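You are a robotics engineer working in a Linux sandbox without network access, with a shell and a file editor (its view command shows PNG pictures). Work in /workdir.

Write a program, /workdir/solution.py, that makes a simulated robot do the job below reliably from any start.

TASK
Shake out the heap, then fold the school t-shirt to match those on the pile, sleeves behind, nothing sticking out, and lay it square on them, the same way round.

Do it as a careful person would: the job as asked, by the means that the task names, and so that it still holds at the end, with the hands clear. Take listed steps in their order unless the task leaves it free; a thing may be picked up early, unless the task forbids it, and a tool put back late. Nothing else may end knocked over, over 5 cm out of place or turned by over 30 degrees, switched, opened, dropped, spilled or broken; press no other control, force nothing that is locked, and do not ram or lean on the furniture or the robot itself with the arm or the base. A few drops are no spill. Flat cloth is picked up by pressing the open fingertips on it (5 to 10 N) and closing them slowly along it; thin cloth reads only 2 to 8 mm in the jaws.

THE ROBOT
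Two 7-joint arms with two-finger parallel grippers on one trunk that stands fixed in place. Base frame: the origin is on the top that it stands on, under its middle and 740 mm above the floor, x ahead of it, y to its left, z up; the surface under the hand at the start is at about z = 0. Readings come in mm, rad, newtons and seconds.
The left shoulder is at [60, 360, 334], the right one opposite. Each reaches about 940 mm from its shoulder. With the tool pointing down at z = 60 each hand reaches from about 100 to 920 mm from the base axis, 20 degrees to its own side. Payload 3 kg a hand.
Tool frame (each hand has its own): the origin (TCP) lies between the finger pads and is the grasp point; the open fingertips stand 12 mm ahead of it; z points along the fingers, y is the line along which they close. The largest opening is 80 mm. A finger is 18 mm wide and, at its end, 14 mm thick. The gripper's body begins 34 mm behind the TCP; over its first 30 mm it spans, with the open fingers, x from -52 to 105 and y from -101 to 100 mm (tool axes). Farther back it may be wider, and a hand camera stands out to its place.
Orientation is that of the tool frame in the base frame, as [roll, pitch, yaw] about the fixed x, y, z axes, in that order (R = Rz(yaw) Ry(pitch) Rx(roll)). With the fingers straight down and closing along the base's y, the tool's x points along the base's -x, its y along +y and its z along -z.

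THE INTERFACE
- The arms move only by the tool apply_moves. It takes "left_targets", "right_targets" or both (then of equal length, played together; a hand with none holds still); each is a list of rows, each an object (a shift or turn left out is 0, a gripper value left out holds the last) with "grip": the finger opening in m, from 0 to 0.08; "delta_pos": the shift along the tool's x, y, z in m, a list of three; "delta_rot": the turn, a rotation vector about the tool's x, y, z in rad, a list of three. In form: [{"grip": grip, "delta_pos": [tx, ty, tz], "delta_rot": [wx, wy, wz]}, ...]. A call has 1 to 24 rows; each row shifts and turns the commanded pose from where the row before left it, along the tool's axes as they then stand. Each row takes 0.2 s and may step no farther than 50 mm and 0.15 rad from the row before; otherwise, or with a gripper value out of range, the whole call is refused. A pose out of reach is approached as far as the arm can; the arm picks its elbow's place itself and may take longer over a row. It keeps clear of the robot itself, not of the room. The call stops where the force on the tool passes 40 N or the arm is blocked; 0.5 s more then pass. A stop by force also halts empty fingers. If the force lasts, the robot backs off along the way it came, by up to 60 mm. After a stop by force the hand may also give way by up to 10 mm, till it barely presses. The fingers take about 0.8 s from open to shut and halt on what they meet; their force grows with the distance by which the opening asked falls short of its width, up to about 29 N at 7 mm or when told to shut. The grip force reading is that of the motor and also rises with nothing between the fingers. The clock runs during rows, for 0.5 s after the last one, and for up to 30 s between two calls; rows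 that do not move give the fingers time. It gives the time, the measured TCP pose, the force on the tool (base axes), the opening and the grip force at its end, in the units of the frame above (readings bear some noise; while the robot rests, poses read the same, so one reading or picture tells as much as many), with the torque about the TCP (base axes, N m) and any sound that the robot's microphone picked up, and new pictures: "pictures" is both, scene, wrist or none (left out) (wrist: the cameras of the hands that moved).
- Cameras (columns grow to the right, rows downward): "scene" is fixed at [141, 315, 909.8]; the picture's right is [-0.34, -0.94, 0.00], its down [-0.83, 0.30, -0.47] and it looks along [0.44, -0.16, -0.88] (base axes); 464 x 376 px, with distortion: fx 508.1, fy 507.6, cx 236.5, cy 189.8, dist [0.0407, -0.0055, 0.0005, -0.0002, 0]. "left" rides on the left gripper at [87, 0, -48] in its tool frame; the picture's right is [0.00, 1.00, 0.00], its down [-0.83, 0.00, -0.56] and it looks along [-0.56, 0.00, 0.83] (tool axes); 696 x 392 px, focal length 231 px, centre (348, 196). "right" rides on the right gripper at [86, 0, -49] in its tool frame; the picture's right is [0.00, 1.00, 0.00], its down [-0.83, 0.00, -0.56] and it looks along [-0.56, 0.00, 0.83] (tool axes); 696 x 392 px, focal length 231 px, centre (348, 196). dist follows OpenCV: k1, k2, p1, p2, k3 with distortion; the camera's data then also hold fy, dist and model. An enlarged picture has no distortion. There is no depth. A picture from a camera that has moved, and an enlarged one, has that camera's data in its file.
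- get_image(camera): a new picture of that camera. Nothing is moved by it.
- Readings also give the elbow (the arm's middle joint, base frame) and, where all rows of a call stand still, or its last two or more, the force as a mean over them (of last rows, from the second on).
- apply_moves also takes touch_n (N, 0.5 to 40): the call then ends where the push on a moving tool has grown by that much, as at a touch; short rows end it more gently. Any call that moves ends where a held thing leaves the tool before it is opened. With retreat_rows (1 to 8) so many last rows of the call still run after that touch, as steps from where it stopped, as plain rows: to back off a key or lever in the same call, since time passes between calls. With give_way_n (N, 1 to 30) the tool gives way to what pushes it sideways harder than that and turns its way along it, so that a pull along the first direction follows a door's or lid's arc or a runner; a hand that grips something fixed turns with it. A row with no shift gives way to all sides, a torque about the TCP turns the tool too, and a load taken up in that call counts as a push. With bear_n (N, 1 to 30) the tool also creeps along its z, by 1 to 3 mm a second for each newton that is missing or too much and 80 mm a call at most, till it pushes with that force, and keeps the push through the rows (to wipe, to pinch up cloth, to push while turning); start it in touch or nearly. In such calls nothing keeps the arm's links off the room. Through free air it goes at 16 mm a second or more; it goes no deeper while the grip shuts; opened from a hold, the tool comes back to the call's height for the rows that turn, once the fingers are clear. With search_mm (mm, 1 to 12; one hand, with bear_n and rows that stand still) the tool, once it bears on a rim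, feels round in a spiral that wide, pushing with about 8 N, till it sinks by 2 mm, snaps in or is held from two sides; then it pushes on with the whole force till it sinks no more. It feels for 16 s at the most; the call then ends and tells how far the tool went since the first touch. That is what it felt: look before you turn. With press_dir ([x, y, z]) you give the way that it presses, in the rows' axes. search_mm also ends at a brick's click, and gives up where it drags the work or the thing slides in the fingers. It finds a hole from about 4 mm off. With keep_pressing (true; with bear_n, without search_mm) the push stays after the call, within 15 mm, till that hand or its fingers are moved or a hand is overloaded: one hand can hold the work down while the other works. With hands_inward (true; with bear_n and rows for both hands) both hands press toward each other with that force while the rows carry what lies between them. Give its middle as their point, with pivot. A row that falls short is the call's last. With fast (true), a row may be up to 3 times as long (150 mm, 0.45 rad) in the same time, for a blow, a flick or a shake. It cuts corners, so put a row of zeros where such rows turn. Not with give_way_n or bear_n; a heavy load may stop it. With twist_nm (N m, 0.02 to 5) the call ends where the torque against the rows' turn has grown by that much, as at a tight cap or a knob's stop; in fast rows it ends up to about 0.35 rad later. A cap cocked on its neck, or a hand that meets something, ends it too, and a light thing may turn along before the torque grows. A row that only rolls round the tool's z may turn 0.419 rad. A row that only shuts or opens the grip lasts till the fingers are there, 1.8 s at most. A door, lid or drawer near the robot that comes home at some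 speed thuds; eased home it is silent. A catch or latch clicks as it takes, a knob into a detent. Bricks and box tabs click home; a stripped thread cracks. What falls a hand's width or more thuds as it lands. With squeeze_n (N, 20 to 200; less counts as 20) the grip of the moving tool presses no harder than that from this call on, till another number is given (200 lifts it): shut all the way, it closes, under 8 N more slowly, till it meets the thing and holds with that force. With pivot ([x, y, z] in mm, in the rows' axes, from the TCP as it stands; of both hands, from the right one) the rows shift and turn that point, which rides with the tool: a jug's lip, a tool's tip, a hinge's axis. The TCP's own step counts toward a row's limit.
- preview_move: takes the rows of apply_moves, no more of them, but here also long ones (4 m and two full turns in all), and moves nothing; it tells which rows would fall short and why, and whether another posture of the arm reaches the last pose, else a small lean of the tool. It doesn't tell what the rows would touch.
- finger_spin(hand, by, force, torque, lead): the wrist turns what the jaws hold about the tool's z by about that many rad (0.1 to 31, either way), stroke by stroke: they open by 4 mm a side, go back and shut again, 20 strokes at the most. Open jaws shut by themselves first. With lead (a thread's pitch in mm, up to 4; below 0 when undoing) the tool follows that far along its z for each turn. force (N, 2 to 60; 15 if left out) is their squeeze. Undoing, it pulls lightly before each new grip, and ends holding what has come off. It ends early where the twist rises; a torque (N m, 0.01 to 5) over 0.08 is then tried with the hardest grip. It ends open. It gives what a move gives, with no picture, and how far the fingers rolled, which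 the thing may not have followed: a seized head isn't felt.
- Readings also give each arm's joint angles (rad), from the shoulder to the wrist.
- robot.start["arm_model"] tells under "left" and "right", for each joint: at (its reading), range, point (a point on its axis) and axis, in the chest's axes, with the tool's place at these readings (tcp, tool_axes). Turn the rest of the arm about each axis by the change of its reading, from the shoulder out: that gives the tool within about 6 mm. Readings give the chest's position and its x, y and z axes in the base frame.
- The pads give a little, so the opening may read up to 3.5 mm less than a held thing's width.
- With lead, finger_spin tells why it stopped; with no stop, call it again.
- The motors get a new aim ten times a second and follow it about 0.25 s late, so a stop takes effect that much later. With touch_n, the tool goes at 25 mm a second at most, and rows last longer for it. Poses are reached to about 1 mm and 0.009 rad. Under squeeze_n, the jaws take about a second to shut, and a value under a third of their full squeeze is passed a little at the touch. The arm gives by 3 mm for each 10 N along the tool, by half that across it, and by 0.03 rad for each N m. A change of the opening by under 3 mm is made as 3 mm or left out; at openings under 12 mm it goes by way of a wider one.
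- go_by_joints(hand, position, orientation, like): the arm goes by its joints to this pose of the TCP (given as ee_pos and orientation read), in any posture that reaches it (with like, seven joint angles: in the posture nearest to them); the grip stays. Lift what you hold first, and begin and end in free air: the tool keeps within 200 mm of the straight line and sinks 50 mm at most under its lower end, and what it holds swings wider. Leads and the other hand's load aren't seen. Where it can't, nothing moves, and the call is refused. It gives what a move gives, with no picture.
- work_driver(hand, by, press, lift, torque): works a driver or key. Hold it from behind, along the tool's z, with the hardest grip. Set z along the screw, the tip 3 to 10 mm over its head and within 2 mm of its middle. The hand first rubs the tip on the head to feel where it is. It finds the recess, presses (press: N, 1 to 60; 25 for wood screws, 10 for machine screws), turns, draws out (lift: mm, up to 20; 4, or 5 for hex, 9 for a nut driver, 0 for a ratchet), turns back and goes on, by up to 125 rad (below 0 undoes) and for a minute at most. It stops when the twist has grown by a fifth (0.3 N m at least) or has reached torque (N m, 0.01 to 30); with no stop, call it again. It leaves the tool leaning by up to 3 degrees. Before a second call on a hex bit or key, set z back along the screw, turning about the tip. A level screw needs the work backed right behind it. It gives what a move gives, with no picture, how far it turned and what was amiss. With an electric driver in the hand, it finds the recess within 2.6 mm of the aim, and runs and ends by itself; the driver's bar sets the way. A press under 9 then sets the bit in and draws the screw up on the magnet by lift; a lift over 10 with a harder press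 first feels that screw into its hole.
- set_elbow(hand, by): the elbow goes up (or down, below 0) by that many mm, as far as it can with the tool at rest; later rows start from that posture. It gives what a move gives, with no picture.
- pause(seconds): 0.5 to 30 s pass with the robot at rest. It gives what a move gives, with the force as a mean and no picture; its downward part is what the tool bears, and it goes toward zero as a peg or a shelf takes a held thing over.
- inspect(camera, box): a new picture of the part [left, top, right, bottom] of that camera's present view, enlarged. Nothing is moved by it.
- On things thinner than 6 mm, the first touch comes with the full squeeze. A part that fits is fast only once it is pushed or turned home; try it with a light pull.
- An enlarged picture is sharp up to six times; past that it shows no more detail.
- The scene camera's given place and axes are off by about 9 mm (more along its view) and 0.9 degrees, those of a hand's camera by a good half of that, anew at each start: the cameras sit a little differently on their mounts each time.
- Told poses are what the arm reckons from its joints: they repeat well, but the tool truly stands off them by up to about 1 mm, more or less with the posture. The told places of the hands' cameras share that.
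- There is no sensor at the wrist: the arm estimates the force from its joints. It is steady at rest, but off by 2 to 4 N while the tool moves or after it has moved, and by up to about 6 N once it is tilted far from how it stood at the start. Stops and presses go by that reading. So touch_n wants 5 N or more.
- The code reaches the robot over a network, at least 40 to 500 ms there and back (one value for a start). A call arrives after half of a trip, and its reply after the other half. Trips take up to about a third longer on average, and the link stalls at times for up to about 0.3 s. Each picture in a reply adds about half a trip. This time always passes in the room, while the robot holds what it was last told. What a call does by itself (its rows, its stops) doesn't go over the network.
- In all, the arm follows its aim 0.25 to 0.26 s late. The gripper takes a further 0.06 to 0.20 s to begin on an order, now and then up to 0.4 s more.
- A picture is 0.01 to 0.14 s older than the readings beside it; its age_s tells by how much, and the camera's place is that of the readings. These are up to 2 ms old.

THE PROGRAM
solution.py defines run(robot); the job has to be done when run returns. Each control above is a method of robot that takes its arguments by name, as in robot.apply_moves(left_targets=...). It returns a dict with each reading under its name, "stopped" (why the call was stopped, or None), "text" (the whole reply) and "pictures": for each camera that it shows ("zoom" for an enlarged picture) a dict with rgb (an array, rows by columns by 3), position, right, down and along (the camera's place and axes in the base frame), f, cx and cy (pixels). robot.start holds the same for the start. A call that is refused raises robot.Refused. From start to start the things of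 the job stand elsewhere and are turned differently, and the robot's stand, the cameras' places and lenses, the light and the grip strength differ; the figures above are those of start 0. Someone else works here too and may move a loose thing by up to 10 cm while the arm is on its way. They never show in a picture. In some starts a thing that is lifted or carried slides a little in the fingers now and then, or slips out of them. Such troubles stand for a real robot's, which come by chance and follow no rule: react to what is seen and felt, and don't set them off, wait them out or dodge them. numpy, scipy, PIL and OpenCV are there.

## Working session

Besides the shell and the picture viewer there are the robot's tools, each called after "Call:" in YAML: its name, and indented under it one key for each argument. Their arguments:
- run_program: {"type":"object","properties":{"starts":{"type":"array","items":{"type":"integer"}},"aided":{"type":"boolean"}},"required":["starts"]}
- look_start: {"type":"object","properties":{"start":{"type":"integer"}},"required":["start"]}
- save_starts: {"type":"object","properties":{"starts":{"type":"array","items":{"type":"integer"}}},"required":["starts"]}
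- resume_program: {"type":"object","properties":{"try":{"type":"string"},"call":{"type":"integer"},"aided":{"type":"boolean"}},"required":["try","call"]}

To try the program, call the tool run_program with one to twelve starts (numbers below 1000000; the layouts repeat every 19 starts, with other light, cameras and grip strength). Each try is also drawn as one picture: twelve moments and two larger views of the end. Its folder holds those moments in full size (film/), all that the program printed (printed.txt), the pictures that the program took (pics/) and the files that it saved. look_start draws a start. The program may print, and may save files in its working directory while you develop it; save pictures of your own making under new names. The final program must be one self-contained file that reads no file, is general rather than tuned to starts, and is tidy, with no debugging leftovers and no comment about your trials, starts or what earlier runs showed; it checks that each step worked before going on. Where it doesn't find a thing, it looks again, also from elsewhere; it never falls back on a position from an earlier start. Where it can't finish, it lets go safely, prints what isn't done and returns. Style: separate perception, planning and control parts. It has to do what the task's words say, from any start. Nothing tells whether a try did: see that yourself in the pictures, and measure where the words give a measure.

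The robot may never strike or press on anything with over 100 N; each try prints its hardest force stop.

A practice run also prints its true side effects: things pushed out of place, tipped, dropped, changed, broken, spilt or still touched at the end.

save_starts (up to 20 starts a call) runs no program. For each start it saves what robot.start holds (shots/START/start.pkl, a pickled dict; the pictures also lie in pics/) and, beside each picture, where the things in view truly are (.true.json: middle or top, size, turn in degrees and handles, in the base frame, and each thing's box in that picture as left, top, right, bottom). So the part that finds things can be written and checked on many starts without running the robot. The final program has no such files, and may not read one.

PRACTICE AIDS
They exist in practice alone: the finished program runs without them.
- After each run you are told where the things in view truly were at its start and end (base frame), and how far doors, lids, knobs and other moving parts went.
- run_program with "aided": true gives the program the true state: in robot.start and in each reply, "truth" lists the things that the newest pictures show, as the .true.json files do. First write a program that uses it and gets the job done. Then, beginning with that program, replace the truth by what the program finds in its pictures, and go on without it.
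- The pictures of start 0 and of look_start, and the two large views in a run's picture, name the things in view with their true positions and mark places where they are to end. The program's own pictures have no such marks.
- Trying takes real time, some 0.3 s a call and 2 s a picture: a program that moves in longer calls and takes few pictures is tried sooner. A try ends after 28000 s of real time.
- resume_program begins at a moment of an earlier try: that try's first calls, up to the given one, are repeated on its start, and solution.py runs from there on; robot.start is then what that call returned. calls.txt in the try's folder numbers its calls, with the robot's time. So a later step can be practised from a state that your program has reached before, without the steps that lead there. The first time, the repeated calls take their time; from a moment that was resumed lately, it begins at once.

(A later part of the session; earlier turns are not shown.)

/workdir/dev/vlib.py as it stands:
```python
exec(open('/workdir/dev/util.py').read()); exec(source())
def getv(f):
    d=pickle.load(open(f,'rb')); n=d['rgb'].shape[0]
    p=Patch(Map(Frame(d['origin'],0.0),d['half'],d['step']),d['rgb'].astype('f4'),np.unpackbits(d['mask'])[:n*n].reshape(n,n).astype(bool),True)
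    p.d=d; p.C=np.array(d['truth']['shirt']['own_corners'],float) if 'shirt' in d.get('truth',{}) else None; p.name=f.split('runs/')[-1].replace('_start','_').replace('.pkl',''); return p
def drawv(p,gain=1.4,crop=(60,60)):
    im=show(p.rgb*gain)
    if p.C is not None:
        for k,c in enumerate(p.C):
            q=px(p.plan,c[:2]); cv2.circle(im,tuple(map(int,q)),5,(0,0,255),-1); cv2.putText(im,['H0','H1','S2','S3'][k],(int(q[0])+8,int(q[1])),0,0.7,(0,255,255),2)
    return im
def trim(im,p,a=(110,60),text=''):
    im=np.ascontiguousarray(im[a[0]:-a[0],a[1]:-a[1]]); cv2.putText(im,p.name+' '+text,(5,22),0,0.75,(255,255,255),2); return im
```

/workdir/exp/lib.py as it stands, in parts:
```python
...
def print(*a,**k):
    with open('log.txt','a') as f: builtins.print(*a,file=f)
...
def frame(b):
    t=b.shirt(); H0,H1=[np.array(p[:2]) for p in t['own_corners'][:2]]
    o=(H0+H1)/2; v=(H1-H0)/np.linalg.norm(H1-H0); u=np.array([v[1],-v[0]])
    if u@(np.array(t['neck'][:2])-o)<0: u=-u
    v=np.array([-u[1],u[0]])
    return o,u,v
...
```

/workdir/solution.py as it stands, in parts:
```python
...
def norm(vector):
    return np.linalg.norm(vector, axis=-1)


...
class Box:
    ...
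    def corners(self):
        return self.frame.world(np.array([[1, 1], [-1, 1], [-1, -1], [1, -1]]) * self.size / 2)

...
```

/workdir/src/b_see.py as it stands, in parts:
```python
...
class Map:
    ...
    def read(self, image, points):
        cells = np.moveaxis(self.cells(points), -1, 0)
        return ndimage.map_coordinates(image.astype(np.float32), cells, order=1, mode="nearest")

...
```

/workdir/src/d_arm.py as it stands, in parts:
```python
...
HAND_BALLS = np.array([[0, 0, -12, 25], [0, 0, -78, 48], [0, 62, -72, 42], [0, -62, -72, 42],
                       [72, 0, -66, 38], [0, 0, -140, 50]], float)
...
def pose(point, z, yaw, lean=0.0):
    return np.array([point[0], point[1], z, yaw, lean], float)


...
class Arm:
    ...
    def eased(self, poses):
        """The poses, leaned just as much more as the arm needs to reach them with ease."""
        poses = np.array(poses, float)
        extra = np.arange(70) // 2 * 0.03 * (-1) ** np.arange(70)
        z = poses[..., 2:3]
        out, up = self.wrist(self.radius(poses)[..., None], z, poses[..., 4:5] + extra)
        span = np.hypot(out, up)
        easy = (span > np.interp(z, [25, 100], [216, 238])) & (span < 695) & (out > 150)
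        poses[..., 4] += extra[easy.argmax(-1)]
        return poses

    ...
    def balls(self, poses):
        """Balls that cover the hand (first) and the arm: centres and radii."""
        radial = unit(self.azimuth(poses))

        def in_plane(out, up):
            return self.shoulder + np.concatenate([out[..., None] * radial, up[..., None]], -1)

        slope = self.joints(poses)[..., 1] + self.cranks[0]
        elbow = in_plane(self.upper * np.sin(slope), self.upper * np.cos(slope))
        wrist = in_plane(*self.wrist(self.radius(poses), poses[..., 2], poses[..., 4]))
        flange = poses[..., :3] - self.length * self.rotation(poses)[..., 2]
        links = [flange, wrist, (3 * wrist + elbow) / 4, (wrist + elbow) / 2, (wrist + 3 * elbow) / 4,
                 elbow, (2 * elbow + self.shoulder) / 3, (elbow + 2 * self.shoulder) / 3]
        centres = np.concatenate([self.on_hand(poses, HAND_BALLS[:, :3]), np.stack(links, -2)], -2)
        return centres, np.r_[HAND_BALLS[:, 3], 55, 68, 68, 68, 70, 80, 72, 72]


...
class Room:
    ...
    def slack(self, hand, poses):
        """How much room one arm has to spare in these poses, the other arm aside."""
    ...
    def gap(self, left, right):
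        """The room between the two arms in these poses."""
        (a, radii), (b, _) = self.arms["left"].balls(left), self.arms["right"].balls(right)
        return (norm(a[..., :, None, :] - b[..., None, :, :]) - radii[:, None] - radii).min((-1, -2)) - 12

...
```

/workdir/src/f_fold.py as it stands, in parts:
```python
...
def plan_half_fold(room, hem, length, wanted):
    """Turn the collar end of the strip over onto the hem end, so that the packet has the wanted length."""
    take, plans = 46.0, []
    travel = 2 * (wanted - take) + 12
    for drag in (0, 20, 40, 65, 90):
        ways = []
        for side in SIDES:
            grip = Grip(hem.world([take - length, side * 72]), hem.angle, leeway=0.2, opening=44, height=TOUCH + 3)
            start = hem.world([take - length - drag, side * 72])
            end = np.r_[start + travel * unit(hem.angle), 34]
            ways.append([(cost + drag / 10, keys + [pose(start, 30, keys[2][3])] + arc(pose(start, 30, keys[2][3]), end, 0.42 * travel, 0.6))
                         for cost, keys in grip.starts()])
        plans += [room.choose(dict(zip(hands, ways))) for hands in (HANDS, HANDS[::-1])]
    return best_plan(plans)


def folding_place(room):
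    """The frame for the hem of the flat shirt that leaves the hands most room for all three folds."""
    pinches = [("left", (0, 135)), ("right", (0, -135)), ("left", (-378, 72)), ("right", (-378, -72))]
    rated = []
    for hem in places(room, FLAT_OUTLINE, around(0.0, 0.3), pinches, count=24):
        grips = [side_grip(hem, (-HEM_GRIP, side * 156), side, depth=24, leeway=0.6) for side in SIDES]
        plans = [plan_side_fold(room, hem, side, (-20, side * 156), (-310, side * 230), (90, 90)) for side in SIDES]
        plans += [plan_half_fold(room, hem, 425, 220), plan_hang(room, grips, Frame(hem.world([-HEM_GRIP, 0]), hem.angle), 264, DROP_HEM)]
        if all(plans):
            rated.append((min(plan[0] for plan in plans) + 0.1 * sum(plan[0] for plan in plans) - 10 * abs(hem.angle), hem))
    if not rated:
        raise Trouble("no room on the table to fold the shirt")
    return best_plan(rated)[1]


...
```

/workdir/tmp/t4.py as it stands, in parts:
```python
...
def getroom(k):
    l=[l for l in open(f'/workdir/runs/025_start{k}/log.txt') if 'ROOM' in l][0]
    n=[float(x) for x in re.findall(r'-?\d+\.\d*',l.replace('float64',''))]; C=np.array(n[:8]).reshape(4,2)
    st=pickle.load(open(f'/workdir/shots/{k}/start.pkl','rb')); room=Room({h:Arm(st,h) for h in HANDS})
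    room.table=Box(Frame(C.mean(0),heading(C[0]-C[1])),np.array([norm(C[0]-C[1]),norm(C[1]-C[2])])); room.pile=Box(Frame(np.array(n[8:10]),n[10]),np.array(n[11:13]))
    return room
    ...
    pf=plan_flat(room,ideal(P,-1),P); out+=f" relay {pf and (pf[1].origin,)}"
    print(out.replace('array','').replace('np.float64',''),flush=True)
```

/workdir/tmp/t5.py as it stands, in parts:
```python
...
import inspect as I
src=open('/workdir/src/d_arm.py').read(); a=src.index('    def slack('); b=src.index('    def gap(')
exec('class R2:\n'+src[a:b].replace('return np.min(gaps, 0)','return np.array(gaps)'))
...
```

```bash
cd /workdir && cat > tmp/t6.py <<'E'
exec(open('/workdir/tmp/t4.py').read().split("if __name__")[0])
for k in (0,2,3,4,5,6,7,8,9,10,12,13):
    r=getroom(k); print(k,r.table.corners().round().tolist(),r.pile.frame.origin,round(r.pile.frame.angle,2),r.pile.size)
E
python3 tmp/t6.py; for a in "2 560 30 0" "3 560 40 0" "8 560 0 0" "12 560 0 0"; do echo == $a; python3 tmp/t5.py $a; done
```

```text
0 [[725.0, 450.0], [-85.0, 450.0], [-85.0, -720.0], [725.0, -720.0]] [ 313.6 -463.8] -0.15 [213.9 179.1]
2 [[662.0, 565.0], [-143.0, 572.0], [-153.0, -558.0], [652.0, -565.0]] [ 306.  -312.2] -0.23 [213.9 178.4]
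3 [[675.0, 534.0], [-132.0, 548.0], [-151.0, -569.0], [656.0, -583.0]] [ 279.8 -317.2] 0.27 [216.6 179.6]
4 [[665.0, 537.0], [-155.0, 537.0], [-155.0, -570.0], [665.0, -570.0]] [ 295.4 -296.5] 0.35 [217.1 179.6]
5 [[715.0, 464.0], [-85.0, 464.0], [-85.0, -665.0], [715.0, -665.0]] [ 341.8 -380.9] -0.05 [213.1 179.4]
6 [[713.0, 460.0], [-76.0, 467.0], [-86.0, -664.0], [703.0, -671.0]] [ 337.8 -404.2] 0.22 [210.6 173.4]
7 [[670.0, 516.0], [-140.0, 516.0], [-140.0, -610.0], [670.0, -610.0]] [ 303.8 -314.5] 0.12 [216.6 180.3]
8 [[668.0, 438.0], [-135.0, 445.0], [-146.0, -763.0], [657.0, -770.0]] [ 297.3 -492.3] 0.46 [213.6 178.5]
9 [[729.0, 473.0], [-84.0, 480.0], [-94.0, -659.0], [719.0, -666.0]] [ 335.9 -361. ] 0.0 [217.9 180. ]
10 [[715.0, 481.0], [-80.0, 481.0], [-80.0, -620.0], [715.0, -620.0]] [ 318.1 -332.4] -0.06 [212.1 179.2]
12 [[670.0, 390.0], [-150.0, 390.0], [-150.0, -765.0], [670.0, -765.0]] [ 293.4 -495.6] -0.17 [215.7 179.5]
13 [[675.0, 502.0], [-138.0, 509.0], [-148.0, -617.0], [665.0, -624.0]] [ 296.7 -356.9] -0.24 [211.4 178.2]
== 2 560 30 0
side 1
     left 41 [] lean 0.0
     right 51 [] lean 0.0
   -> (15, 26)
     right 41 [] lean 0.0
     left -50 [('floor', -6, 1)] lean 0.51
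   -> None
side -1
     left 39 [] lean 0.0
     right 1 [('pilebody', 1, 1), ('piletips', 8, 1)] lean 0.18
   -> (-14, 40)
     right 39 [] lean 0.0
     left 2 [('pilebody', 2, 2), ('piletips', 8, 1)] lean 0.0
   -> (-13, 17)
half
     left -8 [('rim', -8, 11)] lean 0.21
     right -9 [('rim', -9, 11)] lean 0.0
   -> None
     right -8 [('rim', -8, 11)] lean 0.0
     left -9 [('rim', -9, 11)] lean 0.0
   -> None
     left 11 [('rim', 11, 11)] lean 0.24
     right 10 [('rim', 10, 11)] lean 0.0
   -> None
     right 11 [('rim', 11, 11)] lean 0.0
     left 10 [('rim', 10, 11)] lean 0.0
   -> None
     left 20 [] lean 0.24
     right 15 [('trunk', 15, 3)] lean 0.0
   -> None
     right 13 [('trunk', 13, 3)] lean 0.0
     left 15 [('trunk', 15, 3)] lean 0.0
   -> None
     left 20 [] lean 0.24
     right -5 [('trunk', -5, 3)] lean 0.0
   -> None
     right -4 [('trunk', -4, 3)] lean 0.0
     left -5 [('trunk', -5, 3)] lean 0.0
   -> None
     left 22 [] lean 0.27
     right -20 [('trunk', -20, 3)] lean 0.0
   -> None
     right -22 [('trunk', -22, 3)] lean 0.0
     left -20 [('trunk', -20, 3)] lean 0.0
   -> None
hang
     left 36 [] lean 0.0
     right 8 [('trunk', 8, 7)] lean 0.0
   -> (8, 31)
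== 3 560 40 0
side 1
     left 50 [] lean 0.0
     right 48 [] lean 0.0
   -> (15, 25)
     right 50 [] lean 0.0
     left -50 [('floor', -14, 1)] lean 0.51
   -> None
side -1
     left 47 [] lean 0.0
     right 3 [('pilebody', 3, 1), ('piletips', 4, 1)] lean 0.27
   -> (-1, 41)
     right 47 [] lean 0.0
     left 15 [('pilebody', 15, 2)] lean 0.0
   -> (0, 39)
half
     left 1 [('rim', 1, 11)] lean 0.27
     right 0 [('rim', 0, 11)] lean 0.0
   -> None
     right 1 [('rim', 1, 11)] lean 0.0
     left 0 [('rim', 0, 11)] lean 0.0
   -> None
     left 21 [] lean 0.27
     right 18 [] lean 0.0
   -> None
     right 21 [] lean 0.0
     left 18 [] lean 0.0
   -> None
     left 21 [] lean 0.27
     right 10 [('trunk', 10, 3)] lean 0.0
   -> None
     right 12 [('trunk', 12, 3)] lean 0.0
     left 10 [('trunk', 10, 3)] lean 0.0
   -> None
     left 18 [] lean 0.27
     right -11 [('trunk', -11, 3)] lean 0.0
   -> None
     right -6 [('trunk', -6, 3)] lean 0.0
     left -11 [('trunk', -11, 3)] lean 0.0
   -> None
     left 20 [] lean 0.27
     right -28 [('trunk', -28, 3)] lean 0.0
   -> None
     right -23 [('trunk', -23, 3)] lean 0.0
     left -28 [('trunk', -28, 3)] lean 0.0
   -> None
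hang
     left 16 [] lean 0.0
     right 4 [('trunk', 4, 7)] lean 0.0
   -> (4, 30)
== 8 560 0 0
side 1
     left 17 [] lean 0.0
     right 57 [] lean 0.0
   -> (15, 28)
     right 48 [] lean 0.0
     left -50 [('floor', 9, 1)] lean 0.42
   -> None
side -1
     left 37 [] lean 0.0
     right -50 [('floor', 14, 1)] lean 0.42
   -> None
     right 46 [] lean 0.0
     left 30 [] lean 0.0
   -> (15, 28)
half
     left -1 [('rim', -1, 11)] lean 0.09
     right -2 [('rim', -2, 11)] lean 0.12
   -> None
     right -1 [('rim', -1, 11)] lean 0.0
     left -2 [('rim', -2, 11)] lean 0.0
   -> None
     left 18 [] lean 0.12
     right 17 [] lean 0.12
   -> None
     right 18 [] lean 0.0
     left 17 [] lean 0.0
   -> None
     left 23 [] lean 0.12
     right 25 [] lean 0.12
   -> None
     right 18 [] lean 0.0
     left 18 [] lean 0.0
   -> None
     left 19 [] lean 0.12
     right 19 [] lean 0.12
   -> None
     right -2 [('trunk', -2, 3)] lean 0.0
     left -2 [('trunk', -2, 3)] lean 0.0
   -> None
     left 7 [('trunk', 7, 3)] lean 0.12
     right 7 [('trunk', 7, 3)] lean 0.12
   -> None
     right -22 [('trunk', -22, 3)] lean 0.0
     left -22 [('trunk', -22, 3)] lean 0.0
   -> None
hang
     left 8 [('rim', 8, 7)] lean 0.0
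     right 23 [] lean 0.0
   -> (8, 36)
== 12 560 0 0
side 1
     left 3 [('rim', 3, 10)] lean 0.0
     right 42 [] lean 0.0
   -> (3, 28)
     right 53 [] lean 0.0
     left -50 [('floor', 9, 1)] lean 0.42
   -> None
side -1
     left -6 [('rim', -6, 9)] lean 0.0
     right -50 [('floor', 14, 1)] lean 0.42
   -> None
     right 53 [] lean 0.0
     left 9 [('rim', 9, 3)] lean 0.0
   -> (9, 28)
half
     left 3 [('rim', 3, 11)] lean 0.12
     right 3 [('rim', 3, 11)] lean 0.12
   -> None
     right 3 [('rim', 3, 11)] lean 0.0
     left -3 [('rim', -3, 10)] lean 0.0
   -> None
     left 9 [('rim', 9, 11)] lean 0.12
     right 23 [] lean 0.12
   -> None
     right 23 [] lean 0.0
     left -3 [('rim', -3, 11)] lean 0.0
   -> None
     left 11 [('rim', 11, 11)] lean 0.12
     right 25 [] lean 0.12
   -> None
     right 18 [] lean 0.0
     left -3 [('rim', -3, 11)] lean 0.0
   -> None
     left 13 [('trunk', 13, 3), ('rim', 14, 11)] lean 0.12
     right 19 [] lean 0.12
   -> None
     right -2 [('trunk', -2, 3)] lean 0.0
     left -2 [('trunk', -2, 3), ('rim', 0, 11)] lean 0.0
   -> None
     left 7 [('trunk', 7, 3)] lean 0.12
     right 7 [('trunk', 7, 3)] lean 0.12
   -> None
     right -22 [('trunk', -22, 3)] lean 0.0
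     left -22 [('trunk', -22, 3), ('rim', 3, 11)] lean 0.0
   -> None
hang
     left 6 [('rim', 6, 2)] lean 0.0
     right 23 [] lean 0.0
   -> (6, 36)
```

```bash
cd /workdir && cat > tmp/t7.py <<'E'
exec(open('/workdir/tmp/t4.py').read().split("if __name__")[0])
room=getroom(3); A=room.arms
print(A['left'].offset,A['left'].length)
for x in (130,150,180,220,300,400,500,560):
  for z in (18,100,180):
    out=[]
    for yl,yr in ((-np.pi/2,np.pi/2),(np.pi/2,-np.pi/2)):
        l=A['left'].eased(pose((x,30+72),z,yl)); r=A['right'].eased(pose((x,30-72),z,yr))
        (a,ra),(b,_)=A['left'].balls(l),A['right'].balls(r)
        g=norm(a[:,None]-b[None])-ra[:,None]-ra-12
        out.append((round(g.min()),tuple(int(v) for v in np.unravel_index(g.argmin(),g.shape)),round(l[4],2),round(r[4],2),round(room.slack('left',l)),round(room.slack('right',r))))
    print(x,z,str(out).replace('np.float64',''))
E
python3 tmp/t7.py; cat exp/e9.py | head -40
```

```text
88.05440676512676 206.99695999999994
130 18 [(10, (6, 6), (0.06), (0.0), 25, -2), (-82, (4, 4), (0.06), (0.0), 24, -2)]
130 100 [(-35, (6, 6), (0.3), (0.0), 27, -2), (-59, (4, 4), (0.3), (0.0), 24, -2)]
130 180 [(-24, (6, 6), (0.24), (0.0), 30, -2), (-65, (4, 4), (0.24), (0.0), 24, -2)]
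150 18 [(16, (6, 6), (0.03), (0.0), 27, 16), (-85, (4, 4), (0.03), (0.0), 14, 16)]
150 100 [(-28, (6, 6), (0.27), (0.0), 44, 16), (-62, (4, 4), (0.27), (0.0), 14, 16)]
150 180 [(-18, (6, 6), (0.21), (0.0), 46, 16), (-68, (4, 4), (0.21), (0.0), 14, 16)]
180 18 [(22, (6, 6), (0.0), (0.0), 44, 43), (-88, (4, 4), (0.0), (0.0), -1, 10)]
180 100 [(-15, (6, 6), (0.21), (0.0), 70, 43), (-69, (4, 4), (0.21), (0.0), -1, 10)]
180 180 [(-10, (6, 6), (0.18), (0.0), 71, 43), (-71, (4, 4), (0.18), (0.0), -1, 10)]
220 18 [(22, (6, 6), (0.0), (0.0), 61, 64), (-88, (4, 4), (0.0), (0.0), -19, -6)]
220 100 [(2, (6, 6), (0.12), (0.0), 95, 81), (-77, (4, 4), (0.12), (0.0), -19, -6)]
220 180 [(7, (6, 6), (0.09), (0.0), 74, 81), (-80, (4, 4), (0.09), (0.0), -19, -6)]
300 18 [(22, (6, 6), (0.0), (0.0), 64, 64), (-88, (4, 4), (0.0), (0.0), -48, -33)]
300 100 [(22, (6, 6), (0.0), (0.0), 109, 86), (-88, (4, 4), (0.0), (0.0), -48, -33)]
300 180 [(22, (6, 6), (0.0), (0.0), 86, 119), (-88, (4, 4), (0.0), (0.0), -48, -33)]
400 18 [(22, (6, 6), (0.0), (0.0), 64, 59), (-88, (4, 4), (0.0), (0.0), -33, -49)]
400 100 [(22, (6, 6), (0.0), (0.0), 115, 86), (-88, (4, 4), (0.0), (0.0), -33, -49)]
400 180 [(22, (6, 6), (0.0), (0.0), 101, 134), (-88, (4, 4), (0.0), (0.0), -33, -49)]
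500 18 [(22, (6, 6), (0.0), (0.0), 41, 39), (-88, (4, 4), (0.0), (0.0), -16, -30)]
500 100 [(22, (6, 6), (0.0), (0.0), 41, 39), (-88, (4, 4), (0.0), (0.0), -16, -30)]
500 180 [(22, (6, 6), (0.0), (0.0), 41, 39), (-88, (4, 4), (0.0), (0.0), -16, -30)]
560 18 [(22, (6, 6), (0.0), (0.0), -19, -21), (-88, (4, 4), (0.0), (0.0), -19, -21)]
560 100 [(22, (6, 6), (0.0), (0.0), -19, -21), (-88, (4, 4), (0.0), (0.0), -19, -21)]
560 180 [(22, (6, 6), (0.0), (0.0), -19, -21), (-88, (4, 4), (0.0), (0.0), -19, -21)]
def run(robot):
    b=Bot(robot); V=variant()
    toflat(b)
    o,u,v=frame(b)
    sidefold(b,o,u,v,1); top(b,'o2',(400,0))
    o2,u,v2=o,u,v
    sidefold(b,o,u,v,-1); top(b,'o3',(400,0))
    halffold(b); top(b,'o4',(400,0))
    c,L,W,u=rect(b,'pack',(300,0)); v=np.array([-u[1],u[0]]); a=np.arctan2(u[1],u[0])
    two,end,kw=[(0,-1,dict(w=60,inside=48,keep=0)),(0,-1,dict(w=70,inside=58,keep=-1,tilt=0.2)),(0,-1,dict(w=66,inside=85,keep=0)),
     (0,1,dict(w=60,inside=48,keep=0)),(0,1,dict(w=70,inside=58,keep=-1,tilt=0.2)),
     (1,-1,dict(w=60,inside=48,keep=0)),(1,-1,dict(w=70,inside=58,keep=-1,tilt=0.2)),(1,-1,dict(w=66,inside=85,keep=0))][V%8]
    e=c+end*u*L/2
    if two:
        g={'left':(e+v*68,-end*u,down(a-np.pi/2)),'right':(e-v*68,-end*u,down(a+np.pi/2))}; ys={'left':68,'right':-68}
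        b.go('mid',left=([300,130,200],g['left'][2]),right=([300,-130,200],g['right'][2]))
    else:
        g={'right':(e-(end*u*12 if end<0 else 0),-end*u,down(a+np.pi/2))}; ys={'right':0}
        b.go('mid',right=(P(e,200),g['right'][2]),left=([380,400,230],down(-np.pi/2,-0.3)))
    scoop(b,g,z0=26,steps=7,n=8,**kw); b.show()
    def path(pts): return {h:[([x,ys[h],z],down(np.pi/2*(-1 if h=='left' else 1))) for x,z in pts] for h in g}
    x=b.pose('right')[0][0]
    b.go('lift',**path([(x-end*40,110),(c[0]-end*60,300),(330 if end<0 else 520,300)]),n=3,pictures='both'); b.show(); b.pic('left')
    x=330 if end<0 else 520
    b.go('lay',**path([(x,215),(x-end*60,175),(x-end*150,105),(x-end*215,36)]),n=2); b.show()
    release(b,list(g),w=60)
    if two: b.go('apart',left=([500,130,250],None),right=([500,-130,250],None))
    top(b,'o5',(420,0))
    c,L,W,u=rect(b,'pack',(430,0))
```

```bash
cd /workdir && python3 - <<'E'
import re
p='src/d_arm.py'; s=open(p).read()
s=s.replace("np.r_[HAND_BALLS[:, 3], 55, 68, 68, 68, 70, 80, 72, 72]","np.r_[HAND_BALLS[:, 3], 48, 66, 68, 68, 70, 80, 72, 72]")
s=s.replace("radii[:, None] - radii).min((-1, -2)) - 12","radii[:, None] - radii).min((-1, -2)) - 8")
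s=s.replace("[216, 238]","[216, 232]")
open(p,'w').write(s)
p='src/f_fold.py'; s=open(p).read()
s=s.replace("side * 72","side * 78").replace("(-378, 72)","(-378, 78)").replace("(-378, -72)","(-378, -78)")
open(p,'w').write(s)
E
time python3 tmp/t4.py
```

```text
0 place [621.7   0. ] 0.00 free 88 t6.5 folds [15, 15, 17] half [202.7  78. ]->[562.7  78. ] tow (8, ['right'], ([ 244.3, -521.2,   77. ,   -0.1,    0.3])) turn (([ 445. , -191.7]), (-1.57)) 0.3s relay (([607.7,   0. ]),)
2 place [558.8  97.6] 0.15 free 40 t3.7 folds [15, 3, -4] half [152.7 115.1]->[508.6 168.9] tow (-3, ['right'], ([ 232.5, -364. ,   77. ,   -0.1,    0.7])) turn (([392.6, -83.8]), (-1.42)) 0.1s relay (([545. ,  95.5]),)
3 place [576.7  45. ] 0.00 free 40 t4.4 folds [15, 0, -1] half [157.7 123. ]->[517.7 123. ] tow (20, ['right'], ([ 240.1, -397.9,   77. ,    0.3,    0.6])) turn (([ 400. , -116.7]), (-1.57)) 0.1s relay (([562.7,  45. ]),)
4 place [591.7  60. ] 0.00 free 28 t4.0 folds [15, 0, -3] half [172.7 138. ]->[532.7 138. ] tow (15, ['left'], ([ 261.9, -380. ,   77. ,    3.5,    0. ])) turn (([ 370. , -116.7]), (-1.57)) 0.1s relay (([577.7,  60. ]),)
5 place [621.7  60. ] 0.00 free 78 t6.2 folds [13, 15, 10] half [202.7 138. ]->[562.7 138. ] tow (7, ['left'], ([ 278.4, -444.7,   77. ,    3.1,   -0.3])) turn (([445. , 191.7]), (1.57)) 0.1s relay (([607.7,  60. ]),)
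6 place [606.7   0. ] 0.00 free 86 t6.0 folds [15, 10, 17] half [187.7  78. ]->[547.7  78. ] tow (13, ['right'], ([ 294.1, -482.8,   77. ,    0.2,    0.2])) turn (([ 415. , -146.7]), (-1.57)) 0.4s relay (([592.7,   0. ]),)
7 place [558.8 -22.6] -0.15 free 23 t4.4 folds [15, 3, 8] half [176.  114.1]->[531.9  60.3] tow (11, ['right'], ([ 252.6, -388.4,   77. ,    0.1,    0.5])) turn (([ 362.4, -128.8]), (-1.72)) 0.1s relay (([545. , -20.5]),)
8 place [576.7 -30. ] 0.00 free 71 t4.4 folds [15, 15, 8] half [157.7  48. ]->[517.7  48. ] tow (18, ['right'], ([ 273.5, -579. ,   77. ,    0.5,    0. ])) turn (([400. , 116.7]), (1.57)) 0.2s relay (([562.7, -30. ]),)
9 place [573.8 -37.6] -0.15 free 60 t6.7 folds [15, 10, 25] half [210.8  96.2]->[566.7  42.4] tow (7, ['left'], ([ 275.9, -428. ,   77. ,    3.1,   -0.2])) turn (([ 422.4, -173.8]), (-1.72)) 0.6s relay (([560. , -35.5]),)
10 place [621.7  45. ] 0.00 free 64 t5.8 folds [15, 4, 16] half [202.7 123. ]->[562.7 123. ] tow (7, ['right'], ([ 254.3, -395.8,   77. ,   -0.1,    0.5])) turn (([ 400. , -131.7]), (-1.57)) 0.1s relay (([607.7,  45. ]),)
12 place [558.8  82.6] 0.15 free 72 t4.2 folds [9, 9, 7] half [152.7 100.1]->[508.6 153.9] tow (8, ['right'], ([ 223.2, -551.8,   77. ,   -0.2,    0.3])) turn (([362.4, 128.8]), (1.72)) 0.2s relay (([545. ,  80.5]),)
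13 place [558.8  82.6] 0.15 free 70 t4.6 folds [15, 6, 7] half [152.7 100.1]->[508.6 153.9] tow (-2, ['right'], ([ 222.4, -407.6,   77. ,   -0.2,    0.7])) turn (([ 392.6, -113.8]), (-1.42)) 0.2s relay (([545. ,  80.5]),)
real	1m8.014s
user	1m6.383s
sys	0m1.634s
```

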